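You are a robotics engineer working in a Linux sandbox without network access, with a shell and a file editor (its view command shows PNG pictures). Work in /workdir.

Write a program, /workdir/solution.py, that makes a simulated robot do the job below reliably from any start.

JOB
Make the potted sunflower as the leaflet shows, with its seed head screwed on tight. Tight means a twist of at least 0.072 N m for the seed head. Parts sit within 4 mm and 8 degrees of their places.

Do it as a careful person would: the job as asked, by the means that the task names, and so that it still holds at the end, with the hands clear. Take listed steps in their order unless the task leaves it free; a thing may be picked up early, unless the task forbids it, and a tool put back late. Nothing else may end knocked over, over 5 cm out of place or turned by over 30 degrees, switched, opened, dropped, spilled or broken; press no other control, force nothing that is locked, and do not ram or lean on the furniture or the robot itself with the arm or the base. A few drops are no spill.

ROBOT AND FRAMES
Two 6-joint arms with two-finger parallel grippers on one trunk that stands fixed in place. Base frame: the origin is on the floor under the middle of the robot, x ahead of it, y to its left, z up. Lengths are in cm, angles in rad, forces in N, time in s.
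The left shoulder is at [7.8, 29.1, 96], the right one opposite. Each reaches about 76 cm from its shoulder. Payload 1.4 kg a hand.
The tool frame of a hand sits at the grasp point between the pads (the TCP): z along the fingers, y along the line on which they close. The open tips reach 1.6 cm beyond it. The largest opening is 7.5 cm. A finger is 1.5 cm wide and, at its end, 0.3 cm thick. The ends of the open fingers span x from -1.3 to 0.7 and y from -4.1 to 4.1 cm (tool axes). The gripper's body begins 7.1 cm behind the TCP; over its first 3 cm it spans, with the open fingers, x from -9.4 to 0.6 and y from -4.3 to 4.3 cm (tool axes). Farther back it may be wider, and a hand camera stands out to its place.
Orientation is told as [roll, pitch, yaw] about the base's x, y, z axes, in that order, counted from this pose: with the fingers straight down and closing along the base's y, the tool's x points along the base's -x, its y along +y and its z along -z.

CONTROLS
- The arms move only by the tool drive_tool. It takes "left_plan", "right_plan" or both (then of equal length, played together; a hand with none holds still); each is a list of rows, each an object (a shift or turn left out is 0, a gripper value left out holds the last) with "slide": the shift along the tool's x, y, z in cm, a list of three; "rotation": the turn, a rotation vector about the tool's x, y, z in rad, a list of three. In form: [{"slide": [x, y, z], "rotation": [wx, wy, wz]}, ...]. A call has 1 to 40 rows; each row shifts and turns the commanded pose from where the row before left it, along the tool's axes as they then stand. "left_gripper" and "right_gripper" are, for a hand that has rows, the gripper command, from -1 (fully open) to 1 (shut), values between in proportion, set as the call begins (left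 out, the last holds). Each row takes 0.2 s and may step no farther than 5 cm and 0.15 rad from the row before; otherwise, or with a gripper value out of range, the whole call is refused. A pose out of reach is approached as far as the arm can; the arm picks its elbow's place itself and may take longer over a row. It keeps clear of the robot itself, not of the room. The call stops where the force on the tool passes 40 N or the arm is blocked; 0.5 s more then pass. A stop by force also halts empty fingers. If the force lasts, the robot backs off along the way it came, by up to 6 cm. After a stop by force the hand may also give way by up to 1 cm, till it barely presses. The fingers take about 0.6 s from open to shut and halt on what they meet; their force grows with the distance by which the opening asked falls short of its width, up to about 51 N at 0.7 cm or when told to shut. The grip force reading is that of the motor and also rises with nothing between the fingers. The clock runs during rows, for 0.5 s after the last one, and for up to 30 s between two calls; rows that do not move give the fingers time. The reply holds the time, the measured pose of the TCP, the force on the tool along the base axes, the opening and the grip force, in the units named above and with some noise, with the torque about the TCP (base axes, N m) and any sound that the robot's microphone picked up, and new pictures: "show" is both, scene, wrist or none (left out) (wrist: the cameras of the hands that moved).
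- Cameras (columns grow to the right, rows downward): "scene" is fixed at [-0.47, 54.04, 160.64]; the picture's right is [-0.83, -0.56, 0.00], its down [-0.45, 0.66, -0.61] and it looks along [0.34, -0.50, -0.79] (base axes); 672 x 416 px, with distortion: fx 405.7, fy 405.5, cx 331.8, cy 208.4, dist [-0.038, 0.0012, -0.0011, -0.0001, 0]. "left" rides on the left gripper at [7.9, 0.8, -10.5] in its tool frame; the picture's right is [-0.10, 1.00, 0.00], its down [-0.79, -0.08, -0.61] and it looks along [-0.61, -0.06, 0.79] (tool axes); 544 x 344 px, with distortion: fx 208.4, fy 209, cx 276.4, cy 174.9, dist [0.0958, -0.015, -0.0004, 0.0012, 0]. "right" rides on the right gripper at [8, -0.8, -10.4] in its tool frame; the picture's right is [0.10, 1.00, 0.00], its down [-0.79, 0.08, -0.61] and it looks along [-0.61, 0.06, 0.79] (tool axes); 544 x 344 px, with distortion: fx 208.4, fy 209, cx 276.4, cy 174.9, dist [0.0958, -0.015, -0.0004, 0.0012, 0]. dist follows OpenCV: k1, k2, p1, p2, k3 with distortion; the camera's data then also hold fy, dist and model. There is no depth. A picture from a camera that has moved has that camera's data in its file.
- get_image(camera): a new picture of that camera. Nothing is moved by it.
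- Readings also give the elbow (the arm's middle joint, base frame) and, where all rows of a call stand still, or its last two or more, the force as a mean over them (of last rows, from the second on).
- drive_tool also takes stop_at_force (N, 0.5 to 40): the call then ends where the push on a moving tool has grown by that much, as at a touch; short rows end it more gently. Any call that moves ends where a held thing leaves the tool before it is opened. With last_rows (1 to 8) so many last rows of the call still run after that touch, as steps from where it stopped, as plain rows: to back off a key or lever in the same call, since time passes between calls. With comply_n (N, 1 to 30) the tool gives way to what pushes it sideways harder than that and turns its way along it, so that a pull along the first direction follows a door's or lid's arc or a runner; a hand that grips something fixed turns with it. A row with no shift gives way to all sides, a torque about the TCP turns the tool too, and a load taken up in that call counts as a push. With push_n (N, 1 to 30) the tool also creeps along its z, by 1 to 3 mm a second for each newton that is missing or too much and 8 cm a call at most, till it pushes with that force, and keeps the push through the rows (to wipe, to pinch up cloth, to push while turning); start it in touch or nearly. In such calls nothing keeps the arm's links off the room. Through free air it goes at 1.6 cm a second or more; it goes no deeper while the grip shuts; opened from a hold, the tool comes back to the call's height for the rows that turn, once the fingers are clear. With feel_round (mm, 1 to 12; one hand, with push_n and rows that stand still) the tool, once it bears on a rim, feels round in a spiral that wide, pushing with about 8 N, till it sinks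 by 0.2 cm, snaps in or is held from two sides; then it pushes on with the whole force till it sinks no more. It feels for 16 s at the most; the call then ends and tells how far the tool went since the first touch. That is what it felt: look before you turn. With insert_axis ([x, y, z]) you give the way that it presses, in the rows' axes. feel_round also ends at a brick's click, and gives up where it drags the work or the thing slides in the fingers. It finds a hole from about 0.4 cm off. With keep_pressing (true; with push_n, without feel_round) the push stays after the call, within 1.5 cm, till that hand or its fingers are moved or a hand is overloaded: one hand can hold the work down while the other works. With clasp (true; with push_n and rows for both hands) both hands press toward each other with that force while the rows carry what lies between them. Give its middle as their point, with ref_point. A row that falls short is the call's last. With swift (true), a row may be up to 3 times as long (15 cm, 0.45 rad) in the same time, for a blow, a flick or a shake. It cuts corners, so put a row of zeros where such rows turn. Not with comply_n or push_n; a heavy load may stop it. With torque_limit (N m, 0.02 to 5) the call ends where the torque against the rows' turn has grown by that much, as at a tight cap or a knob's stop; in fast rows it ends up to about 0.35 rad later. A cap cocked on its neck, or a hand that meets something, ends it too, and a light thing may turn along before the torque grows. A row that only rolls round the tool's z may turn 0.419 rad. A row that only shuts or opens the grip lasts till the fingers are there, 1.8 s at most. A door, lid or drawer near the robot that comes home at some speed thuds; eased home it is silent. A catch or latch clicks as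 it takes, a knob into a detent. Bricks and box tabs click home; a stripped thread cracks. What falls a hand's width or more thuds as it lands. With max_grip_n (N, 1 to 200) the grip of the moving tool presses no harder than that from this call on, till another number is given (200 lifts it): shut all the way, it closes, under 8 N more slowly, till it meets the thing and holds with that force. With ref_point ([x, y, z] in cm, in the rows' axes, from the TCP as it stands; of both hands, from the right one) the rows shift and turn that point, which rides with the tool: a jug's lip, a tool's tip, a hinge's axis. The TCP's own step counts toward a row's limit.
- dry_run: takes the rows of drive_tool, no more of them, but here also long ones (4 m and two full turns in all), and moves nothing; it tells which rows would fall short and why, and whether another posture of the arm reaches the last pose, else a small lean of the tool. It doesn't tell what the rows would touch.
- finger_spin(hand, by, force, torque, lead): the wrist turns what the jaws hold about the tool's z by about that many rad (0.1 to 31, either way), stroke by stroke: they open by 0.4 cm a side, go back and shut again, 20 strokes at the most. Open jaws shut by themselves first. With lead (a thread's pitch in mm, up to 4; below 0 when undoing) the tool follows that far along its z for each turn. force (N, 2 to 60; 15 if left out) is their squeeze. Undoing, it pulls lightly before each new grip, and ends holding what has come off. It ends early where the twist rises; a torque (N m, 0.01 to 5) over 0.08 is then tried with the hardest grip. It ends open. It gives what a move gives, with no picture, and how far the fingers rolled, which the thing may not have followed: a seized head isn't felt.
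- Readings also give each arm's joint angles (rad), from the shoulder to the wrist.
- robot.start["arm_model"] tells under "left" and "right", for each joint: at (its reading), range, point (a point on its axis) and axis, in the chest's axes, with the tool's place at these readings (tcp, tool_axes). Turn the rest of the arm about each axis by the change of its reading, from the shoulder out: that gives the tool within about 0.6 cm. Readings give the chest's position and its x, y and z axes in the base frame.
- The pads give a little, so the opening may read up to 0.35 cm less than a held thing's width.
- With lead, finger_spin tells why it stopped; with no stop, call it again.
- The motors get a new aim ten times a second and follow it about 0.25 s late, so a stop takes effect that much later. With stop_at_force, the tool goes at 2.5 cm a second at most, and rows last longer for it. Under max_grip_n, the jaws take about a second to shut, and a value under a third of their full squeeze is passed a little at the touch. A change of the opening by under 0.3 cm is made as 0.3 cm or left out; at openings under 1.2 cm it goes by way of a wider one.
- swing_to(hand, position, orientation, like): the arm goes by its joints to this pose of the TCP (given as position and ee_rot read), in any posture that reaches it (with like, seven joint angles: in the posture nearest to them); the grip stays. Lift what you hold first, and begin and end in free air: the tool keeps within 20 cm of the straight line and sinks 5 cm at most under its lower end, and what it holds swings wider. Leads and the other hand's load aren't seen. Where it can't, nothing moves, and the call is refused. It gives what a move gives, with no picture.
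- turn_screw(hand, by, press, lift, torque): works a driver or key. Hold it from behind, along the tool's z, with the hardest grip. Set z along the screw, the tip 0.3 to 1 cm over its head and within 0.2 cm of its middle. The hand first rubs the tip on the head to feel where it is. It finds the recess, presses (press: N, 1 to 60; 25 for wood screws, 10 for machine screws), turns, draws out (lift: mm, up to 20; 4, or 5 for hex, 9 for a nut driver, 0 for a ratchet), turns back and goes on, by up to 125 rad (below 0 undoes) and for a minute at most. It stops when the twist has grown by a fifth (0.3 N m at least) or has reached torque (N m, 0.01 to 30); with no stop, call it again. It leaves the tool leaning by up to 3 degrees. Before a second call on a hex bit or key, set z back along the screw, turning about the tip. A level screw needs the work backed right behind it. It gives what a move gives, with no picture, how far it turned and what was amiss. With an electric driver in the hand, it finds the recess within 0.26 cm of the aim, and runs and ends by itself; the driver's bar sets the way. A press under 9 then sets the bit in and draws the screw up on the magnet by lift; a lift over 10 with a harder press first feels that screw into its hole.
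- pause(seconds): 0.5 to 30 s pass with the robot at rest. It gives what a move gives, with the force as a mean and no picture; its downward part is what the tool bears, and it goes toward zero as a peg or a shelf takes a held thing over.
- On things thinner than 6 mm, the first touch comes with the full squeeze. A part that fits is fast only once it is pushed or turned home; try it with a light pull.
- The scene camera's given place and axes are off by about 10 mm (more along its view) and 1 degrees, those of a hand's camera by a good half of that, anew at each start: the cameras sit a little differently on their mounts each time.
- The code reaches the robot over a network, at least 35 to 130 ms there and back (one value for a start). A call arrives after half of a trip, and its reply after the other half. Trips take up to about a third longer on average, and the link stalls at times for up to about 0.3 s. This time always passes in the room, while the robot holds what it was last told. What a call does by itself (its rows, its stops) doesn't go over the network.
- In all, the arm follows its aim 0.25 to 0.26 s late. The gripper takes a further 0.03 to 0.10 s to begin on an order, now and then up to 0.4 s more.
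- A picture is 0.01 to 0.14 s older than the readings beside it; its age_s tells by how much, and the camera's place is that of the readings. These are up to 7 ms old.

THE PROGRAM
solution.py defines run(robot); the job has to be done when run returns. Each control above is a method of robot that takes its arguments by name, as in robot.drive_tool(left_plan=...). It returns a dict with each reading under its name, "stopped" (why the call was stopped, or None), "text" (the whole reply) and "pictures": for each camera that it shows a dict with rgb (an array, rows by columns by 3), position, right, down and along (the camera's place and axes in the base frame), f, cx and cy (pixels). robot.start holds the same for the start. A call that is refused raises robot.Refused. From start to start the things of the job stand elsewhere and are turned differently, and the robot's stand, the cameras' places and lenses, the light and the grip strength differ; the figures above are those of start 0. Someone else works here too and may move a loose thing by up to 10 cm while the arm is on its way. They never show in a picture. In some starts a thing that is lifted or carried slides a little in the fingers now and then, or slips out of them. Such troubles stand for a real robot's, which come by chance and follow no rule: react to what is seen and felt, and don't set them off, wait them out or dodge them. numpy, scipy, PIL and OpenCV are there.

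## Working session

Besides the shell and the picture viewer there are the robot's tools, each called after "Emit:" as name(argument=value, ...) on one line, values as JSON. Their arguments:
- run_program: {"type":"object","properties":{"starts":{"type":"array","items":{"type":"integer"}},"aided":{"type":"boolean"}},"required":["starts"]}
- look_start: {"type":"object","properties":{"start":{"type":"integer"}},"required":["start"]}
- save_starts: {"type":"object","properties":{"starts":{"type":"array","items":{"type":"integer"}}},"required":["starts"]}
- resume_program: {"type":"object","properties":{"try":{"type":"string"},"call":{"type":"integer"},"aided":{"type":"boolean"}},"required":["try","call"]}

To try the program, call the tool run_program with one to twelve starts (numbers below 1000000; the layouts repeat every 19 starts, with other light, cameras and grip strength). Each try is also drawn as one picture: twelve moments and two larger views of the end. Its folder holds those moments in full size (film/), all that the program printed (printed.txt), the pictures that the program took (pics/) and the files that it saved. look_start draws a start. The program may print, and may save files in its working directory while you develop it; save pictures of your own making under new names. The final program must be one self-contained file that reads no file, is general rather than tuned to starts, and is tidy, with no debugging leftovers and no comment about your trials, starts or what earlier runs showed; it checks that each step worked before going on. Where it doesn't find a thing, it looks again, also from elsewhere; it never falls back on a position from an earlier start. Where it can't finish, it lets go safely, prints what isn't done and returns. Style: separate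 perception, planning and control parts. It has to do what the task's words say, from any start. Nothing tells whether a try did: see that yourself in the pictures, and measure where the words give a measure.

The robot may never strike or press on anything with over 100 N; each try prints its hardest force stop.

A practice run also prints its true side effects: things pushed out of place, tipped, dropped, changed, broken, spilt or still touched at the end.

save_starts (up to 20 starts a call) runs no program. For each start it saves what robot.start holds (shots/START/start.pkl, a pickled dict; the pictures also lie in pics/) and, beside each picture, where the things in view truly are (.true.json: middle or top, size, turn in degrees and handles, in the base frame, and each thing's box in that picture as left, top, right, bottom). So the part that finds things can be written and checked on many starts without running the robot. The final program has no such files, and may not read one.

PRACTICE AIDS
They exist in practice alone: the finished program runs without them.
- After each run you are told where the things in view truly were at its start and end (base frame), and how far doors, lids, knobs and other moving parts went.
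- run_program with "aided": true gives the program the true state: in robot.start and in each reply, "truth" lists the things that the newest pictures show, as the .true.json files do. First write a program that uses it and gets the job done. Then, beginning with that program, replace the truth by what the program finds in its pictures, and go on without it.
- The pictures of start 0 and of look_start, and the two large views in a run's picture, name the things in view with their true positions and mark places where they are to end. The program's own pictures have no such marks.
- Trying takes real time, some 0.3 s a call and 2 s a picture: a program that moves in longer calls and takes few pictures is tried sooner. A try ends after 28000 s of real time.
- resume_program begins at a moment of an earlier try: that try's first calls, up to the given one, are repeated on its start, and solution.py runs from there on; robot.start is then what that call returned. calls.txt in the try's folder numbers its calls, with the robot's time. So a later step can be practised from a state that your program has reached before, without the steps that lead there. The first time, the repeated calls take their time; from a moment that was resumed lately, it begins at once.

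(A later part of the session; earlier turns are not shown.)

```bash
cd /workdir/dev; cat p0_head.py p2_shapes.py p3_vision.py
```

```text
"""Builds the potted sunflower: stem, leaf pair, calyx, large ring, small ring, seed head.

Lengths are in cm and angles in rad, in the robot's base frame.  The file's parts are geometry,
shapes, perception (pictures to poses), control (moving the arms), planning (poses that are in
reach and clear of things) and the job itself.
"""
from dataclasses import dataclass
from functools import partial
from itertools import product

import cv2
import numpy as np
from scipy.linalg import block_diag
from scipy.spatial.distance import cdist
from scipy.spatial.transform import Rotation


class Trouble(Exception):
    """A step of the job went wrong."""


MISHAPS = (Trouble, ValueError, cv2.error)  # the last two come from fits and plans that have nothing to go on


# =============================================================================== geometry

UP = np.array([0.0, 0.0, 1.0])
FINGERS_DOWN = np.diag([-1.0, 1.0, -1.0])


def length(v):
    return np.linalg.norm(v, axis=-1)


def unit(v):
    v = np.asarray(v, float)
    return v / np.maximum(length(v), 1e-12)[..., None]


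def wrap(angle, period=2 * np.pi):
    return (angle + period / 2) % period - period / 2


def level(heading):
    """The horizontal unit vector(s) with this heading."""
    return np.stack([np.cos(heading), np.sin(heading), np.zeros_like(heading)], axis=-1)


def heading_of(v):
    return np.arctan2(v[..., 1], v[..., 0])


def yaw_of(pose):
    return heading_of(pose[..., :3, 0])


def angle_between(a, b):
    return np.arctan2(length(np.cross(a, b)), np.sum(np.multiply(a, b), axis=-1))


def turn(vector):
    return Rotation.from_rotvec(vector).as_matrix()


def turn_vector(matrix):
    return Rotation.from_matrix(matrix.reshape(-1, 3, 3)).as_rotvec().reshape(matrix.shape[:-1])


def turn_onto(a, b):
    """The smallest rotation that takes direction a to direction b."""
    return turn(unit(np.cross(a, b)) * angle_between(a, b))


def frame(rotation=np.eye(3), origin=(0.0, 0.0, 0.0)):
    """A 4 x 4 pose from its axes and origin."""
    pose = np.eye(4)
    pose[:3, :3], pose[:3, 3] = rotation, origin
    return pose


def inverse(pose):
    return np.linalg.inv(pose)


def apply(pose, points):
    return np.asarray(points) @ np.swapaxes(pose[..., :3, :3], -1, -2) + (
        pose[..., None, :3, 3] if pose.ndim > 2 else pose[:3, 3])


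def shifted(pose, shift):
    return frame(origin=shift) @ pose


def turned_about(pose, point, rotation):
    return frame(rotation, point - rotation @ point) @ pose


def upright(point, yaw=0.0):
    return frame(turn(UP * yaw), point)


def hand_frame(point, heading, pitch, roll=0.0):
    """A tool pose whose fingers are lifted from straight down by pitch, toward heading."""
    return frame(turn(UP * heading) @ turn([0, -pitch, 0]) @ FINGERS_DOWN @ turn(UP * roll), point)


def between(a, b, step=1.0, angle_step=0.06):
    """Poses along the straight way from a to b, without a and with b."""
    swing = turn_vector(b[:3, :3] @ a[:3, :3].T)
    shift = b[:3, 3] - a[:3, 3]
    count = max(1, int(np.ceil(max(length(shift) / step, length(swing) / angle_step))))
    return np.array([frame(turn(swing * s) @ a[:3, :3], a[:3, 3] + shift * s)
                     for s in np.arange(1, count + 1) / count])


class Chain:
    """The six turning joints of one arm, as the robot's arm model gives them."""

    JOINTS = [0, 1, 3, 4, 5, 6]

    def __init__(self, start, name):
        model = start["arm_model"][name]
        chest = frame(np.transpose(start["chest axes"]), start["chest position"])
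        self.rest = np.array(model["at"])[self.JOINTS]
        self.low, self.high = np.array(model["range"])[self.JOINTS].T
        self.points = apply(chest, np.array(model["point"])[self.JOINTS])
        self.axes = unit(np.array(model["axis"])[self.JOINTS] @ chest[:3, :3].T)
        self.cross = np.cross(np.eye(3), self.axes[:, None, :])
        tool = chest @ frame(np.transpose(model["tool_axes"]), model["tcp"])
        self.tool = frame(turn(turn_vector(tool[:3, :3])), tool[:3, 3])

    def links(self, q):
        """Tool poses and the joints' points and axes for joint angles of shape (..., 6)."""
        q = np.asarray(q, float)
        pose = np.broadcast_to(np.eye(4), q.shape[:-1] + (4, 4))
        points, axes = [], []
        for j, (point, axis, cross) in enumerate(zip(self.points, self.axes, self.cross)):
            points.append(pose[..., :3, :3] @ point + pose[..., :3, 3])
            axes.append(pose[..., :3, :3] @ axis)
            angle = (q[..., j] - self.rest[j])[..., None, None]
            rotation = np.eye(3) + np.sin(angle) * cross + (1 - np.cos(angle)) * (cross @ cross)
            joint = np.zeros(pose.shape)
            joint[..., :3, :3], joint[..., :3, 3], joint[..., 3, 3] = rotation, point - rotation @ point, 1
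            pose = pose @ joint
        return pose @ self.tool, np.stack(points, -2), np.stack(axes, -2)

    def forward(self, q):
        return self.links(q)[0]

    def linearised(self, q, goal):
        """The tool's miss of goal (shift, turn) and its Jacobian."""
        pose, points, axes = self.links(q)
        tip = pose[..., :3, 3]
        swing = turn_vector(goal[..., :3, :3] @ np.swapaxes(pose[..., :3, :3], -1, -2))
        jacobian = np.concatenate([np.cross(axes, tip[..., None, :] - points), axes], -1)
        return np.concatenate([goal[..., :3, 3] - tip, swing], -1), np.swapaxes(jacobian, -1, -2)

    @staticmethod
    def upper_ends(q, high):
        """The wrist bends less far down when it is also bent well to a side."""
        return high - 0.9 * np.maximum(np.abs(q[..., 4:5] - np.pi / 2) - 0.4, 0) * np.eye(6)[3]

    def solve(self, goal, seed, low, high):
        """Joint angles within low and high for poses of shape (..., 4, 4), and which arrive."""
        scale = np.array([1, 1, 1, 20, 20, 20.0])
        q = np.broadcast_to(seed, goal.shape[:-2] + (6,))
        for _ in range(40):
            miss, jacobian = self.linearised(q, goal)
            miss, jacobian = miss * scale, jacobian * scale[:, None]
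            if np.all(length(miss) < 0.002):
                break
            pull = np.sum(jacobian * miss[..., None], -2)
            free = np.where(pull > 0, q < self.upper_ends(q, high), q > low)
            jacobian = jacobian * free[..., None, :]
            step = np.linalg.solve(np.swapaxes(jacobian, -1, -2) @ jacobian + 0.3 * np.eye(6),
                                   (pull * free)[..., None])[..., 0]
            q = q + step / np.maximum(1, np.abs(step).max(-1, keepdims=True) / 0.3)
            q = np.clip(q, low, self.upper_ends(q, high))
        return q, length(miss) < 0.05


# ================================================================================= shapes
# A shape is a list of convex pieces, each given by its corner points.


def box(xs, ys, zs):
    return np.array([[x, y, z] for x in xs for y in ys for z in zs], float)


def lathed(*profile, sides=36):
    """A round piece about z from (radius, height) pairs."""
    circle = level(np.linspace(0, 2 * np.pi, sides, endpoint=False))
    return np.vstack([radius * circle + height * UP for radius, height in profile])


def petals(count, strand, *stations):
    """A ring of petals bent from a round strand; stations are (radius, half width, height)."""
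    ball = strand * lathed((0.0, -1), (0.7, -0.7), (1, 0), (0.7, 0.7), (0.0, 1), sides=8)
    ribs = [np.vstack([ball + [radius, side * width, height] for side in (-1, 1)])
            for radius, width, height in stations]
    middle = len(ribs) // 2
    halves = [np.vstack(ribs[:middle + 1]), np.vstack(ribs[middle:])]
    return [half @ turn(UP * 2 * np.pi * k / count) for k in range(count) for half in halves]


def fingers(opening):
    """Both fingers in the tool frame, from cross-sections (z, back x, front x, inner y, outer y)."""
    sections = ((1.6, 0.6, -0.69, 0.0, 0.27), (-0.8, 0.7, -2.8, 0.07, 0.59),
                (-3.6, 0.7, -5.0, 0.17, 1.66), (-5.6, 0.7, -9.0, 0.23, 2.6))
    ribs = [np.array([[back, inner, z], [back, outer, z], [front, inner, z], [front, inner + 0.25, z]])
            for z, back, front, inner, outer in sections]
    return [(np.vstack(pair) + [0, opening / 2, 0]) * [1, side, 1]
            for side in (1, -1) for pair in zip(ribs, ribs[1:])]


PALM = box((0.9, -9.4), (-7.0, 7.0), (-5.0, -7.0))
HAND_BODY = [box((0.6, -9.4), (-4.3, 4.3), (-6.0, -10.0)), box((-1.0, -8.0), (-3.5, 3.5), (-10.0, -25.0)),
             box((6.5, 9.5), (-2.0, 2.0), (-10.0, -13.0))]
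# ============================================================================= perception

# hue (degrees), saturation and brightness ranges after white balance
COLOURS = {
    "terracotta": ((4, 23), (0.27, 0.8), (0.14, 2)),
    "brown": ((0, 27), (0.17, 0.5), (0.02, 0.58)),
    "orange": ((18, 31.5), (0.63, 2), (0.15, 2)),
    "wood": ((28.5, 41), (0.3, 0.6), (0.2, 2)),
    "yellow": ((36, 52), (0.6, 2), (0.15, 2)),
    "green": ((105, 170), (0.3, 2), (0.08, 2)),
    "dark": ((-90, 400), (-1, 0.22), (-1, 0.52)),
}


def camera_frame(picture):
    axes = np.transpose([picture["right"], picture["down"], picture["along"]])
    return frame(turn(turn_vector(axes)), picture["position"])


class View:
    """A hand camera's picture with its lens and the joint readings it was taken at."""

    def __init__(self, picture, arm):
        self.arm, self.q, self.opening = arm, arm.q.copy(), arm.opening
        self.focal = np.array([picture["f"], picture.get("fy", picture["f"])])
        self.centre = np.array([picture["cx"], picture["cy"]])
        self.distortion = np.array(picture.get("dist", np.zeros(5)), float)
        rgb = np.asarray(picture["rgb"], np.float32) / 255
        top = rgb.max(-1)
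        grey = rgb[(top - rgb.min(-1) < 0.2 * top) & (top > 0.1) & (top < 0.95)].mean(0)
        self.rgb = cv2.GaussianBlur(rgb * (grey[1] / grey), (0, 0), 0.6)
        self.hidden = np.zeros(top.shape, np.uint8)
        self.shares = {}

    @property
    def camera(self):
        return self.arm.camera_at(self.q)

    def share(self, colour):
        """How well each pixel has this colour, from 0 to 1."""
        if colour not in self.shares:
            hsv = cv2.cvtColor(cv2.GaussianBlur(self.rgb, (0, 0), 0.6), cv2.COLOR_RGB2HSV)
            hsv[..., 0] = (hsv[..., 0] + 30) % 360 - 30
            low, high = np.float32(COLOURS[colour]).T
            inside = np.minimum(hsv - low, high - hsv) / np.float32([3, 0.08, 0.06])
            share = np.clip(inside.min(-1) + 0.5, 0, 1)
            if colour == "brown":  # the seed head's grooves are part of it
                share = cv2.morphologyEx(share, cv2.MORPH_CLOSE, cv2.getStructuringElement(cv2.MORPH_ELLIPSE, (7, 7)))
            self.shares[colour] = share
        return self.shares[colour]

    def pixels(self, points):
        """Where points in the camera's frame show."""
        flat = points[..., :2] / np.maximum(points[..., 2:], 0.2)
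        k1, k2, p1, p2, k3 = self.distortion
        x, y = np.moveaxis(np.clip(flat, -2, 2), -1, 0)
        rr = np.minimum(x * x + y * y, 3.0)
        skew = np.stack([2 * p1 * x * y + p2 * (rr + 2 * x * x), p1 * (rr + 2 * y * y) + 2 * p2 * x * y], -1)
        return (flat * (1 + rr * (k1 + rr * (k2 + rr * k3)))[..., None] + skew) * self.focal + self.centre

    def pixels_of(self, points):
        """Where points in the base frame show."""
        return self.pixels(apply(inverse(self.camera), points))

    def prominence(self, point):
        """How large a thing at this point would show; 0 where it is hidden or out of the picture."""
        local = apply(inverse(self.camera), point + 2 * np.vstack([np.eye(3), -np.eye(3)]))
        shows = (self.sample(self.hidden, self.pixels(local), 255) < 128) & (local[:, 2] > 1)
        return np.mean(shows / length(local))

    @staticmethod
    def sample(image, pixels, outside=0.0):
        spots = np.float32(pixels).reshape(len(pixels), -1, 2)
        values = cv2.remap(image, spots, None, cv2.INTER_LINEAR, borderValue=(outside,) * 3)
        return values.reshape(pixels.shape[:-1] + image.shape[2:])

    def rims(self, placement, pieces, spacing=2.5):
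        """For each convex piece: points round its outline, their pixels and outward normals."""
        rims = []
        for piece in pieces:
            local = apply(placement, piece)
            if local[:, 2].min() < 0.5:
                continue
            flat = local[:, :2] / local[:, 2:] * self.focal
            order = cv2.convexHull(np.float32(flat), returnPoints=False)[:, 0]
            order = np.r_[order, order[0]]
            sides = np.diff(flat[order], axis=0)
            along = np.r_[0, np.cumsum(length(sides))]
            at = np.linspace(0, along[-1], int(np.clip(along[-1] / spacing, 8, 250)) + 1)
            at = (at[1:] + at[:-1]) / 2
            points = np.transpose([np.interp(at, along, axis) for axis in piece[order].T])
            normals = unit(sides[np.searchsorted(along, at) - 1]) @ [[0, -1], [1, 0]]
            rims.append((points, self.pixels(apply(placement, points)), normals))
        return rims

    def cover(self, placement, rims):
        """For each pixel, one over the distance of the nearest piece that covers it; else 0."""
        image = np.zeros(self.hidden.shape, np.float32)
        nearness = [1 / length(apply(placement, points.mean(0))) for points, _, _ in rims]
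        for k in np.argsort(nearness):
            cv2.fillPoly(image, [np.int32(np.clip(rims[k][1], -9999, 9999) * 8)], nearness[k], shift=3)
        return image

    def hide(self, placement, pieces):
        cover = cv2.dilate(self.cover(placement, self.rims(placement, pieces)), np.ones((5, 5), np.uint8))
        self.hidden = self.hidden | np.uint8(255 * (cover > 0))

    def outline(self, placement, pieces):
        """Points, pixels and normals along the pieces' joint outline, and what the pieces cover."""
        rims = self.rims(placement, pieces)
        cover = self.cover(placement, rims)
        if not rims:
            return np.zeros((0, 3)), np.zeros((0, 2)), np.zeros((0, 2)), cover
        points, pixels, normals = map(np.vstack, zip(*rims))
        covered = self.sample(np.sign(cover), pixels + 2.5 * normals, 1.0)
        free = (covered < 0.25) & (self.sample(self.hidden, pixels, 255) < 64)
        return points[free], pixels[free], normals[free], cover

    def edges(self, pixels, normals, reach, colour, kind):
        """How far along each normal the best edge of this kind lies, and how clear it is."""
        steps = np.arange(-reach - 2.5, reach + 2.6, 0.5)
        spots = pixels[:, None] + steps[:, None] * normals[:, None]
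        rgb, share = self.sample(self.rgb, spots), self.sample(self.share(colour), spots)
        blocked = self.sample(self.hidden, spots, 255) > 128
        change, within, beyond = rgb[:, 3:-7] - rgb[:, 7:-3], share[:, :-10], share[:, 10:]
        if (colour, kind) == ("brown", "outline"):  # the seed head is dark on dark, and its rim is greyish
            within = np.maximum(within, self.sample(self.share(colour), spots[:, :-10] - 3 * normals[:, None]))
            change *= np.sqrt(np.maximum(0.35 / (rgb[:, 5:-5].max(-1, keepdims=True) + 0.02), 1))
        strength, match = {
            "outline": (length(change), within * (1 - beyond)),
            "lighter": (np.maximum(change.sum(-1), 0) / 1.7, within),
            "darker": (np.maximum(-change.sum(-1), 0) / 1.7, np.maximum(within, beyond)),
            "any": (length(change), 1 - within),
        }[kind]
        steps, match = steps[5:-5], match * ~(blocked[:, :-10] | blocked[:, 10:])
        before, middle, after = strength[:, :-2], strength[:, 1:-1], strength[:, 2:]
        score = np.minimum(middle, 0.15) * match[:, 1:-1] * ((middle >= before) & (middle > after))
        best = np.arange(len(pixels)), np.argmax(score / (1 + (steps[1:-1] / reach) ** 2), axis=1)
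        bend = np.maximum(2 * middle[best] - before[best] - after[best], 1e-6)
        offsets = steps[1:-1][best[1]] + np.clip(0.25 * (after[best] - before[best]) / bend, -0.3, 0.3)
        return offsets, np.clip(score[best] / 0.04 - 0.3, 0, 1)


@dataclass
class Contour:
    """An edge to look for: the joint outline of convex pieces."""
    pieces: list
    colour: str
    kind: str = "outline"
    worth: float = 12.0  # as how many independent half-pixel readings it counts; under 10 it is a minor edge


def match_edges(sightings, placed, reach):
    """For each contour of each thing: the points that nothing hides, and the edges found near them."""
    outlines = [[view.outline(placement, contour.pieces) for contour in contours]
                for (view, contours), placement in zip(sightings, placed)]
    for index, ((view, contours), placement) in enumerate(zip(sightings, placed)):
        others = [outlines[k][0][3] for k, (same, _) in enumerate(sightings) if same is view and k != index]
        screen = cv2.dilate(np.max(others, 0), np.ones((3, 3), np.uint8)) if others else 0 * outlines[index][0][3]
        for contour, (points, pixels, normals, _) in zip(contours, outlines[index]):
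            if len(points):
                local = apply(placement, points)
                free = view.sample(screen, pixels) * (length(local) + 0.3) < 1
                offsets, clear = view.edges(pixels, normals, reach, contour.colour, contour.kind)
                slopes = np.sum((view.pixels(local[:, None] + 1e-4 * np.eye(3)) - pixels[:, None])
                                * normals[:, None], -1) / 1e-4
                yield index, contour, points[free], slopes[free], offsets[free], clear[free]


def fit_contours(sightings, placements, covariance, reaches, start=0.0):
    """Finds the x that lays contours on the pictures' edges, with a prior about zero.

    sightings are (view, contours) pairs, whose first contour is the thing's solid body, and
    placements(x) gives each thing's pose in its camera.  Gives x, its covariance and, for each
    sighting, how well each visible point of its major contours lies on an edge.
    """
    x, prior = start + np.zeros(len(covariance)), np.linalg.inv(covariance)
    for reach in reaches:
        placed = placements(x)
        changes = np.array([placements(x + 1e-5 * step) - placed for step in np.eye(len(x))]) / 1e-5
        rows = [np.zeros((0, len(x) + 4))]
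        for index, contour, points, slopes, offsets, clear in match_edges(sightings, placed, reach):
            moves = changes[:, index, :3] @ np.c_[points, np.ones(len(points))].T
            weight = 4 * clear * contour.worth / max(len(clear), 2 * contour.worth)
            owner = np.full(len(clear), index if contour.worth >= 10 else -1)
            rows.append(np.c_[offsets, weight, clear, owner, np.sum(moves * slopes.T, 1).T])
        rows = np.vstack(rows)
        (offsets, weight, clear, owner), slopes, step = rows[:, :4].T, rows[:, 4:], np.zeros(len(x))
        for _ in range(2):
            weighted = slopes.T * weight / (1 + ((slopes @ step - offsets) / max(0.7, reach / 3)) ** 2)
            covariance = np.linalg.inv(weighted @ slopes + prior)
            step = covariance @ (weighted @ offsets - prior @ x)
        x = x + step
    matched = clear * (np.abs(slopes @ step - offsets) < 1.3)
    return x, covariance, [matched[owner == index] for index in range(len(sightings))]
```

```bash
cd /workdir/dev; cat p4_scene.py
```

```text
TABLE = 75.0
BOARD_HALVES, BOARD_THICKNESS = np.array([13.44, 9.44]), 0.8
POT_RADIUS, POT_HEIGHT, SOIL_HEIGHT = 5.72, 8.8, 8.4
STEM_FLANGE, STEM_SHOULDER, STEM_LENGTH = 8.5, 14.5, 19.6
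# shares of a thing's outline that must match: to find it, to follow it, and to follow it from close by
SURE, LIKELY, FAINT = 0.55, 0.4, 0.3


@dataclass(eq=False)
class Kind:
    """What a thing looks like, in its own frame: z up from the middle of its underside."""
    name: str
    contours: list
    repeats: int          # how often its look repeats round z; 0 if it is round
    levels: tuple         # heights over the table at which its colour is looked for
    radius: float = 0.0   # of the hub
    height: float = 0.0   # of the hub
    grip: float = 0.0     # height at which the fingertips belong

    @property
    def pieces(self):
        return self.contours[0].pieces


def hub_part(name, colour, radius, height, bore, grip, count, strand, *stations):
    body = [lathed((radius, 0), (radius, height))] + petals(count, strand, *stations)
    contours = [Contour(body, colour), Contour([lathed((radius, height))], colour, "lighter", 8),
                Contour([lathed((bore, height))], colour, "darker", 4)]
    return Kind(name, contours, count, (1.4,), radius, height, grip)


BOARD = Kind("board", [Contour([box(*np.outer(BOARD_HALVES, (-1, 1)), (0, BOARD_THICKNESS))], "wood", worth=20)],
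             2, (BOARD_THICKNESS,))
POT = Kind("pot", [Contour([lathed((4.27, 0), (5.3, 6.7)), lathed((5.62, 6.7), (POT_RADIUS, POT_HEIGHT))],
                           "terracotta")], 0, (3, 6))
STEM = Kind("stem", [Contour([lathed((0.785, 3), (0.785, STEM_FLANGE)),
                              lathed((0.86, STEM_FLANGE - 0.15), (0.86, STEM_FLANGE)),
                              lathed((0.545, STEM_FLANGE), (0.545, STEM_SHOULDER))], "green"),
                     Contour([lathed((0.26, STEM_SHOULDER), (0.26, STEM_LENGTH))], "green", "any", 4),
                     Contour([box((-0.56, 0.56), (-0.56, 0.56), (0, 2.9))], "green", worth=8)],
            0, (5, 7, 9, 11, 13), 0.545, STEM_SHOULDER, 10.2)
POT_HOLE = Kind("hole", [Contour([box((-0.8, 0.8), (-0.8, 0.8), (SOIL_HEIGHT,))], "brown", "darker", 10),
                         POT.contours[0]], 4, ())
BARE_STEM = Kind("bare stem", [Contour(STEM.pieces + [lathed((0.7, 0), (0.7, 3))], "green")], 0, ())
FALLEN = frame(turn([0, np.pi / 2, 0]), [-7.2, 0.0, 0.8])  # a stem that lies along x
FALLEN_STEM = Kind("fallen stem", [Contour([apply(FALLEN, piece) for piece in BARE_STEM.pieces], "green")], 1, (1.2,))
LEAVES = hub_part("leaf pair", "green", 1.08, 1.83, 0.62, 0.75, 2, 0.22, (1.3, 0.3, 0.3), (2.3, 1.25, 0.33),
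                  (3.8, 1.45, 0.6), (5.6, 1.0, 1.22), (7.05, 0, 2.0))
CALYX = hub_part("calyx", "green", 1.21, 1.2, 0.34, 0.6, 6, 0.25, (1.3, 0.14, 0.25), (1.7, 0.31, 0.3),
                 (2.15, 0.34, 0.36), (2.6, 0.26, 0.47), (2.92, 0, 0.6))
LARGE_RING = hub_part("large petal ring", "yellow", 1.32, 1.5, 0.34, 0.86, 12, 0.27, (1.5, 0.2, 0.25),
                      (2.8, 0.5, 0.3), (3.9, 0.6, 0.6), (5.0, 0.48, 0.97), (5.98, 0, 1.42))
SMALL_RING = hub_part("small petal ring", "orange", 1.31, 1.5, 0.33, 0.86, 10, 0.25, (1.5, 0.11, 0.25),
                      (2.2, 0.44, 0.4), (3.05, 0.54, 0.68), (3.84, 0.37, 1.08), (4.33, 0, 1.42))
SEED_HEAD = Kind("seed head", [Contour([lathed((1.87, 0), (2.02, 0.3), (2.02, 0.95), (1.75, 1.5),
                                               (1.0, 1.8), (0.3, 1.9))], "brown")], 0, (1.4,), 2.0, 1.2, 0.3)


def stands(kind, pose):
    """Whether this is the stem on its foot, which is met from the side; all else is met from above."""
    return kind is STEM and pose[2, 2] > 0.8


def nudged(pose, x):
    """Poses shifted by x[:3] and turned by x[3:] about their own origins, along the base axes."""
    moved = pose.copy()
    moved[..., :3, :3] = turn(x[..., 3:]) @ pose[..., :3, :3]
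    moved[..., :3, 3] += x[..., :3]
    return moved


def doubt(shift, lift, tilt, yaw):
    """The covariance of a pose from its standard errors."""
    return np.diag(np.square([shift, shift, lift, tilt, tilt, yaw]))


def lever(offset):
    """How a small shift and turn at one point show at another that is fixed to it at this offset."""
    return np.block([[np.eye(3), np.cross(np.eye(3), offset).T], [np.zeros((3, 3)), np.eye(3)]])


def matched_share(outlines):
    points = np.concatenate(outlines)
    return points.sum() / max(len(points), 25)


@dataclass
class Sighting:
    """Where a thing was seen, how surely, and for each picture how well its outline's points matched."""
    pose: np.ndarray
    covariance: np.ndarray
    outlines: list = ()

    @property
    def support(self):
        return matched_share(self.outlines)

    @property
    def point(self):
        return self.pose[:3, 3]

    @property
    def axis(self):
        return self.pose[:3, 2]

    @property
    def tilt(self):
        return angle_between(self.axis, UP)


def measure_together(things, cameras, reaches, riders=()):
    """Fits the poses of things and cameras to pictures.

    things is {kind: rough Sighting} and cameras {view: covariance of its pose}.  riders are pairs
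    of a thing and the thing or view that carries it, carriers first; its covariance is then about its carrier.
    Gives the new Sightings and {view: its camera's pose}.
    """
    keys, count = [*things, *cameras], len(things)
    starts = [thing.pose for thing in things.values()] + [view.camera for view in cameras]
    links = np.eye(6 * len(keys)).reshape(len(keys), 6, -1)
    for rider, carrier in [map(keys.index, pair) for pair in riders]:
        links[rider] += lever((starts[rider] - starts[carrier])[:3, 3]) @ links[carrier]
    links = np.vstack(links)
    prior = links @ block_diag(*[thing.covariance for thing in things.values()], *cameras.values()) @ links.T

    def poses_for(x):
        return nudged(np.array(starts), x.reshape(-1, 6))

    def placements(x):
        poses = poses_for(x)
        return (inverse(poses[count:])[:, None] @ poses[:count]).reshape(-1, 4, 4)

    x, covariance, matched = fit_contours([(view, kind.contours) for view in cameras for kind in things],
                                          placements, prior, reaches)
    poses, found = poses_for(x), {}
    for k, kind in enumerate(things):
        part = slice(6 * k, 6 * k + 6)
        found[kind] = Sighting(poses[k], covariance[part, part], matched[k::count])
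    return found, dict(zip(cameras, poses[count:]))


def measure(kind, views, guess, covariance, reaches=(8, 5, 3, 2)):
    """Fits one thing's pose to pictures, of which the first is taken as it reads."""
    kind = BARE_STEM if kind is STEM and not stands(kind, guess) else kind
    cameras = {view: doubt(0.15, 0.1, 0.003, 0.003) * (1e-4 if view is views[0] else 1) for view in views}
    return measure_together({kind: Sighting(guess, covariance)}, cameras, reaches)[0][kind]


def candidates(kind, views, count, cell=0.3):
    """The likeliest upright poses of a thing, from a map of its colour over the table."""
    xs, ys = np.arange(10, 78, cell), np.arange(-62, 62, cell)
    evidence = 0
    for height in kind.levels:
        points = np.stack(np.meshgrid(xs, ys, TABLE + height), -1)[:, :, 0]
        votes, weights = 0, 1e-6
        for view in views:
            local = apply(inverse(view.camera), points)
            pixels = view.pixels(local)
            weight = (view.sample(view.hidden, pixels, 255) < 128) * (local[..., 2] > 3) / length(local) ** 3
            votes = votes + weight * view.sample(view.share(kind.contours[0].colour), pixels)
            weights = weights + weight
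        evidence = evidence + np.float32(votes / weights) / len(kind.levels)
    half = int((max(length(piece[:, :2]).max() for piece in kind.pieces) + 2) / cell)
    yaws = np.arange(0, 2 * np.pi / kind.repeats, 0.11) if kind.repeats else [0.0]
    scores = []
    for yaw in yaws:
        inside = np.zeros((2 * half + 1,) * 2, np.uint8)
        for piece in kind.pieces:
            corners = np.int32(np.round(apply(upright(0.0, yaw), piece)[:, :2] / cell + half))
            cv2.fillConvexPoly(inside, cv2.convexHull(corners), 1)
        gap = cv2.distanceTransform(1 - inside, cv2.DIST_L2, 3) * cell
        border = (gap > 0.3) & (gap < 2)
        scores.append(cv2.filter2D(evidence, -1, np.float32(inside / inside.sum() - border / border.sum())))
    best, score = np.argmax(scores, 0), np.max(scores, 0)
    poses = []
    while len(poses) < count and score.max() > 0.12:
        row, column = np.unravel_index(np.argmax(score), score.shape)
        poses.append(upright([xs[column], ys[row], TABLE], yaws[best[row, column]]))
        cv2.circle(score, (int(column), int(row)), half + 3, 0.0, -1)
    return poses


def search(kind, views, possible):
    """Looks for a loose thing wherever possible(point) holds; gives its best Sighting, or None."""
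    standing, lying = doubt(1, 0.15, 0.01, 0.01), doubt(1, 0.5, 0.2, 0.1)
    on_board = upright(BOARD_THICKNESS * UP)
    over_edge = [frame(turn(0.3 * level(heading)), 0.5 * UP) for heading in np.arange(4) * np.pi / 2]
    looks = {POT: [(POT, [np.eye(4)], standing, SURE)],
             STEM: [(STEM, [on_board], standing, SURE),
                    (FALLEN_STEM, [upright(0.4 * UP, yaw) @ FALLEN for yaw in (0, np.pi)], lying, 0.7)]}
    found = []
    for look, postures, covariance, least in looks.get(kind, [(kind, [on_board, np.eye(4), *over_edge], lying, 0.62)]):
        for pose in [pose for pose in candidates(look, views, 7) if possible(pose[:3, 3])][:4]:
            near = sorted(views, key=lambda view: -view.prominence(pose[:3, 3] + UP * np.mean(look.levels)))[:4]
            for posture in postures:
                guess = pose @ posture if kind is STEM else shifted(posture @ upright(0.0, yaw_of(pose)), pose[:3, 3])
                sighting = measure(kind, near, guess, covariance, (12, 8, 5, 3, 2))
                if sighting.support > 0.3: print("search", look.name, sighting.point.round(1), round(float(sighting.tilt), 2), round(float(sighting.support), 2))  # dbg
                if sighting.support > least:
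                    found.append(sighting)
                if not 0.15 < sighting.support < 0.78:
                    break
    return max(found, key=lambda sighting: sighting.support, default=None)


def calibrate_fingers(arm, views):
    """Finds where the camera really sits from the outline of the fingers in its pictures; tells if that is sure."""
    given = inverse(arm.given_mount)
    shifts = np.stack(np.meshgrid(*[np.arange(-2.4, 2.5, 0.2)] * 3), -1).reshape(-1, 3)
    score = 0
    for view in views:
        view.hidden[:] = 0
        view.hide(given, [PALM])
        points, _, normals, _ = view.outline(given, fingers(view.opening))
        pixels, margin = view.pixels(apply(given, points[::3]) + shifts[:, None]), 3 * normals[::3]
        dark = view.share("dark")
        score = score + np.mean(view.sample(dark, pixels - margin) * (1 - view.sample(dark, pixels + margin)), 1)
    guess = shifted(given, shifts[np.argmax(score)])
    for view in views:
        view.hidden[:] = 0
        view.hide(guess, [PALM])
    sightings = [(view, [Contour(fingers(view.opening), "dark")]) for view in views]
    x, _, matched = fit_contours(sightings, lambda x: np.array([nudged(guess, x)] * len(views)),
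                                 doubt(0.5, 0.5, 0.008, 0.008), (5, 3, 2, 2))
    print("fingers", inverse(guess)[:3, 3], inverse(nudged(guess, x))[:3, 3], np.array([m.mean() for m in matched]))  # dbg
    arm.grip = nudged(guess, x)
    set_errors(arm, ARM_ERRORS[0])
    for view in views:
        view.hidden[:] = 0
        view.hide(arm.grip, fingers(view.opening) + [PALM])
    return max(points.mean() for points, view in zip(matched, views) if view.opening > 3) > LIKELY


# what an arm's joint offsets, camera mount and stand are off by: the usual values and their spread
ARM_ERRORS = np.array([[0, 0.008, 0.006, 0, 0, 0, 0.15, 0, -0.35, 0, -0.007, 0, 0.1, 0, -0.2, 0, -0.022],
                       [0.006, 0.009, 0.006, 0.045, 0.03, 0.05, 0.12, 0.05, 0.12, 0.003, 0.006, 0.003,
                        0.2, 0.1, 0.06, 0.0015, 0.006]])


def set_errors(arm, errors):
    """The readings hide part of the wrist's offset by a shift of the whole arm."""
    shift = errors[12:15] + [22 * errors[3], 8 * errors[4] - 3 * errors[5], 0]
    arm.errors, arm.offsets, arm.mount = errors, errors[:6], nudged(inverse(arm.grip), errors[6:12])
    arm.stand = shifted(turned_about(np.eye(4), arm.base, turn([*errors[15:], 0])), shift)


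def calibrate_arms(arms, views):
    """Finds the arms' errors that make all pictures agree on the two boards and the pot.

    Gives the boards' poses, or None if they and the pot were not clearly seen.
    """
    poses = candidates(BOARD, views, 2) + candidates(POT, views, 1)
    if len(poses) < 3:
        return None
    kinds, (usual, spread) = (BOARD, BOARD, POT), ARM_ERRORS
    joints = [np.array([view.q for view in views if view.arm is arm]) for arm in arms]
    views = [view for arm in arms for view in views if view.arm is arm]

    def unpack(x):
        for arm, part in zip(arms, x[9:].reshape(2, -1)):
            set_errors(arm, usual + part)
        return np.array([nudged(pose, np.r_[dx, dy, 0, 0, 0, yaw])
                         for pose, (dx, dy, yaw) in zip(poses, x[:9].reshape(3, 3))])

    def placements(x):
        things = unpack(x)
        cameras = np.vstack([arm.camera_at(q) for arm, q in zip(arms, joints)])
        return (inverse(cameras)[:, None] @ things).reshape(-1, 4, 4)

    start = np.r_[np.zeros(9), np.concatenate([arm.errors - usual for arm in arms])]
    x, _, matched = fit_contours([(view, kind.contours) for view in views for kind in kinds], placements,
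                                 np.diag(np.square([4, 4, 0.15] * 3 + [*spread] * 2)),
                                 (30, 22, 15, 10, 6, 4, 3, 2), start)
    things = unpack(x)
    return things[:2] if min(np.concatenate(matched[k::3]).mean() for k in range(3)) > 0.45 else None
```

```bash
cd /workdir/dev; cat p5_control.py
```

```text
# ================================================================================ control

FULL_OPENING = 7.5
DEAD_BAND = np.array([0.008, 0.018, 0.015, 0.012, 0.01, 0.01])    # friction lag of each joint
PLAY = np.array([0.0025, 0.0, 0.0, 0.0, 0.001, 0.001])             # half the slack of each gear
SAG = np.array([0.0, 0.005, 0.0, 0.018, 0.018, 0.0]) / 30          # bend for each cm of lever
JOINT_MARGIN = np.array([0.05, 0.05, 0.25, 0.045, 0.05, 0.05])
BASE, SHOULDER, ELBOW, WRIST = 0, 1, 2, [3, 4]


class Slipped(Trouble):
    """What a hand held has left its fingers."""


class Arm:
    """One arm: its readings, its calibration and the aim that its motors were last given."""

    def __init__(self, start, name):
        self.name = name
        self.side = 1 if name == "left" else -1
        self.chain = Chain(start, name)
        self.base = self.chain.points[0]
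        self.way = np.zeros(6)           # the way each joint was last driven
        self.read(start)
        self.aim = self.q.copy()
        self.bias = np.zeros(6)          # aim minus angle, friction aside
        self.stand = np.eye(4)           # where the arm truly stands, from where it should
        self.offsets = np.zeros(6)       # true joint angles minus their readings
        self.given_mount = inverse(self.chain.forward(self.q)) @ camera_frame(start["pictures"][name])
        self.mount = self.given_mount    # the camera, from the end of the chain
        self.grip = inverse(self.mount)  # the point between the pads, from the camera
        self.drift = np.eye(4)           # what the other arm's pictures add to this one's place
        self.errors = None               # the calibration that these stem from
        self.held_width = None

    def read(self, reply):
        """Takes in a reply; the finely read tool pose sharpens the rounded joint angles."""
        q = np.array(reply[self.name + "_joint angles"])[Chain.JOINTS]
        axes = Rotation.from_euler("xyz", reply[self.name + "_ee_rot"]).as_matrix() @ FINGERS_DOWN
        miss, jacobian = self.chain.linearised(q, frame(axes, reply[self.name + "_position"]))
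        weight = np.array([100, 100, 100, 2000, 2000, 2000.0])
        system = np.vstack([jacobian * weight[:, None], 1000 * np.eye(6)])
        self.q = q + np.linalg.lstsq(system, np.r_[miss * weight, np.zeros(6)], rcond=None)[0] - self.way * PLAY
        self.opening = reply[self.name + "_grip_width"]
        self.force = np.array(reply.get(self.name + "_mean force", reply[self.name + "_ft_force"]))
        self.moment = np.array(reply[self.name + "_moment"])

    def unread_turn(self, q):
        """How far the joints stand beyond their readings: offsets, and the bend under the hand's weight."""
        tool, points, axes = self.chain.links(q)
        levers = (tool @ [-4, 0, -9, 1])[..., None, :3] - points
        return self.offsets + SAG * np.sum(np.cross(UP, levers) * axes, -1)

    def camera_at(self, q):
        return self.drift @ self.stand @ self.chain.forward(q + self.unread_turn(q)) @ self.mount

    def pivots_at(self, q):
        return apply(self.stand, self.chain.links(q + self.offsets)[1])

    def levers(self, point):
        """How fast each joint moves a point that the hand carries."""
        return np.cross(self.chain.links(self.q + self.offsets)[2], point - self.pivots_at(self.q))

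    def pose_at(self, q):
        return self.camera_at(q) @ self.grip

    @property
    def pose(self):
        return self.pose_at(self.q)

    def heading_to(self, point):
        return heading_of(np.asarray(point) - self.base)

    def solve(self, poses, seed=None):
        """Joint readings that put the fingers at these poses, and which poses are in reach."""
        goal = inverse(self.drift @ self.stand) @ poses @ inverse(self.mount @ self.grip)
        seed = self.q if seed is None else seed
        shift = self.unread_turn(seed)
        q, arrived = self.chain.solve(goal, seed + shift, self.chain.low + JOINT_MARGIN + shift,
                                      self.chain.high - JOINT_MARGIN + shift)
        return q - self.unread_turn(q - shift), arrived

    def joints_for(self, poses):
        q, arrived = self.solve(poses)
        if not np.all(arrived):
            raise Trouble(f"a pose is out of the {self.name} arm's reach")
        return q

    def aims_for(self, path):
        """Motor aims that lead each joint by its friction lag along a path of joint angles."""
        aims, at, aim = [], self.q.copy(), self.aim.copy()
        for q in path:
            moves = np.abs(q - at) > np.where(np.sign(q - at) == self.way, 0.001, 0.003)
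            reverses = moves & (np.sign(q - at) != self.way)
            self.way = np.where(moves, np.sign(q - at), self.way)
            if not aims and reverses.any():
                aims.append(np.where(reverses, at + 0.7 * self.way * DEAD_BAND + self.bias, aim))
            aim = np.where(moves, q + self.way * DEAD_BAND + self.bias, aim)
            at = np.where(moves, q, at)
            aims.append(aim)
        return aims

    def rows_for(self, aims):
        """drive_tool rows that take the motors' aim through these joint angles."""
        poses = self.chain.forward(np.array([self.aim, *aims]))
        return [{"slide": step[:3, 3].tolist(), "rotation": turn_vector(step[:3, :3]).tolist()}
                for step in inverse(poses[:-1]) @ poses[1:]]

    def within_row_limits(self, aims):
        """The same aims, with more put between those that lie too far apart for one row."""
        corners = np.array([self.aim, *aims])
        poses = self.chain.forward(corners)
        steps = inverse(poses[:-1]) @ poses[1:]
        size = np.maximum(length(steps[:, :3, 3]) / 4.6, length(turn_vector(steps[:, :3, :3])) / 0.14)
        return [a + (b - a) * k / (count + 1) for a, b, count in zip(corners, corners[1:], size.astype(int))
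                for k in range(1, count + 2)]

    def learn_lag(self):
        """After a move through free air, what a joint falls short by is added to its next aim."""
        seen = self.aim - self.q - self.way * DEAD_BAND
        if np.abs(seen).max() > 0.055:
            self.aim = self.q + self.way * DEAD_BAND + self.bias
        else:
            gain = np.where(np.abs(seen - self.bias) > 0.012, 0.9, 0.4) * np.abs(self.way)
            self.bias = np.clip(self.bias + gain * (seen - self.bias), -0.03, 0.03)

    def learn_creep(self, joints):
        """Joints that were left at ease keep that aim even if they have crept, so that they creep no farther."""
        if not self.bears:
            self.bias[joints] = np.clip(self.aim - self.q, -0.03, 0.03)[joints]

    @property
    def bears(self):
        """Whether the hand presses down on something."""
        return self.force[2] > 5

    @property
    def at_ease(self):
        """The aim at which friction holds every joint where it is."""
        return self.q + self.bias


class Body:
    """Sends the calls to the robot and keeps both arms up to date."""

    def __init__(self, robot):
        self.robot = robot
        self.left, self.right = Arm(robot.start, "left"), Arm(robot.start, "right")
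        self.arms = (self.left, self.right)

    def other(self, arm):
        return self.right if arm is self.left else self.left

    def play(self, aims, rest=1, **options):
        """Plays lists of motor aims together, one row an aim; tells whether all rows were run."""
        aims = {arm: arm.within_row_limits(some) for arm, some in aims.items()}
        count = max(map(len, aims.values())) + rest
        aims = {arm: some + [some[-1]] * (count - len(some)) for arm, some in aims.items()}
        for first in range(0, count, 40):
            plans = {arm.name + "_plan": arm.rows_for(some[first:first + 40]) for arm, some in aims.items()}
            try:
                reply = self.robot.drive_tool(**plans, **options)
            except self.robot.Refused as refusal:
                raise Trouble(f"a move was refused ({refusal})") from refusal
            for arm in self.arms:
                arm.read(reply)
            cut_short = reply["stopped"] or "out of reach" in reply["text"]
            for arm, some in aims.items():
                arm.aim = np.array(arm.q if cut_short else some[first:first + 40][-1])
            for arm in self.arms:
                if arm.held_width is not None and (arm.opening < arm.held_width - 0.4
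                                                   or "left the tool" in reply["text"]):
                    arm.held_width = None
                    raise Slipped(f"a part slipped out of the {arm.name} hand")
            if cut_short:
                return False
        return True

    def drive(self, paths, free=True, **options):
        """Follows paths of joint angles; a move through free air also teaches the joints' lag."""
        done = self.play({arm: arm.aims_for(path) for arm, path in paths.items()}, **options)
        for arm in paths:
            if done and free and not arm.bears:
                arm.learn_lag()
        return done

    def travel(self, routes, speed=3.0):
        """Moves by the joints through waypoints of joint angles, easing in and out."""
        paths = {}
        for arm, route in routes.items():
            corners = np.array([arm.q, *route])
            dense = np.vstack([np.linspace(a, b, 20, endpoint=False) for a, b in zip(corners, corners[1:])]
                              + [corners[-1]])
            steps = inverse(arm.chain.forward(dense[:-1])) @ arm.chain.forward(dense[1:])
            cost = np.maximum(length(steps[:, :3, 3]), 30 * length(turn_vector(steps[:, :3, :3])))
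            along = np.r_[0, np.cumsum(cost + 1e-9)]
            count = int(np.ceil(1.5 * along[-1] / speed)) + 1
            share = np.arange(1, count + 1) / count
            share -= 0.6 * np.sin(2 * np.pi * share) / (2 * np.pi)
            paths[arm] = np.transpose([np.interp(share * along[-1], along, joint) for joint in dense.T])
        return self.drive(paths)

    def slide(self, arm, goal, speed=1.0, **options):
        """Moves the fingers in a straight line to goal."""
        return self.drive({arm: arm.joints_for(between(arm.pose, goal, speed))}, **options)

    def trim(self, arm, point, shift, within, tries=8):
        """Moves a point that the hand carries by a small level shift.

        Only the two wrist joints move.  They stick and slip, so each try backs them off, the way
        that lifts the point, and lets them run up to the mark again.
        """
        carried, goal = apply(inverse(arm.pose), point), point + shift
        lead, way, still = np.zeros(6), np.zeros(6), arm.at_ease
        way[WRIST] = -np.sign(arm.levers(point)[WRIST, 2] + 1e-9)
        for attempt in range(tries):
            point = apply(arm.pose, carried)
            if length((goal - point)[:2]) < within * (1 + 0.12 * attempt):
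                break
            levers, turns = arm.levers(point), np.zeros(6)
            turns[WRIST] = np.linalg.solve(levers[WRIST, :2].T, (goal - point)[:2])
            moves, mark = np.abs(turns) * length(levers) > 0.5 * within, arm.q + turns
            still[WRIST] = arm.at_ease[WRIST]
            self.play({arm: [np.where(moves, mark - way * (0.012 + DEAD_BAND) + arm.bias, still),
                             np.where(moves, mark + way * DEAD_BAND + arm.bias + lead, still)]})
            lead += 0.6 * moves * (mark - arm.q)
            arm.way = np.where(moves, way, arm.way)
            arm.learn_creep([BASE, SHOULDER, ELBOW])

    @staticmethod
    def dip_drift(arm, point):
        """How far a carried point drifts sideways for each cm that the shoulder lowers it."""
        lever = arm.levers(point)[SHOULDER]
        return -lever / lever[2] * [1, 1, 0]

    def dip(self, arm, point, depth):
        """Lowers a carried point by the shoulder alone, on an arc that the other joints' friction keeps exact."""
        shoulder = np.eye(6)[SHOULDER]
        turns = np.linspace(0, -depth / arm.levers(point)[SHOULDER, 2], int(abs(depth) / 0.35) + 2)
        way, mark = np.sign(turns[-1]), arm.q[SHOULDER] + turns[-1]
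        arm.way[SHOULDER] = way
        turns[1:] += way * DEAD_BAND[SHOULDER]
        self.play({arm: list(arm.at_ease + np.outer(turns, shoulder))})
        for _ in range(1 if depth > 0 else 3):
            short = way * (mark - arm.q[SHOULDER])
            if short > 0.004:
                self.play({arm: [arm.aim + way * min(short, 0.014) * shoulder]})
        if depth < 0:
            arm.learn_creep([ELBOW])

    def ease(self, arm):
        """Takes back whatever the arm presses with."""
        self.play({arm: [arm.at_ease]})

    def feel(self, arm, readings):
        """The mean force and torque on a hand that stands still."""
        loads = [(arm.force, arm.moment)]
        while len(loads) < readings:
            self.play({arm: [arm.aim]}, rest=0)
            loads.append((arm.force, arm.moment))
        return np.mean(loads, 0)

    def set_opening(self, openings, squeeze=200):
        commands = {arm.name + "_gripper": float(np.clip(1 - 2 * opening / FULL_OPENING, -1, 1))
                    for arm, opening in openings.items()}
        for arm in openings:
            arm.held_width = None
        self.play({arm: [arm.aim] for arm in openings}, rest=3, max_grip_n=squeeze, **commands)

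    def look(self, arm):
        """A new picture, in which both hands are marked as hiding what lies behind them."""
        view = View(self.robot.get_image(camera=arm.name)["pictures"][arm.name], arm)
        view.hide(arm.grip, fingers(arm.opening) + [PALM])
        other = self.other(arm)
        view.hide(inverse(view.camera) @ other.pose, fingers(other.opening) + HAND_BODY)
        return view
```

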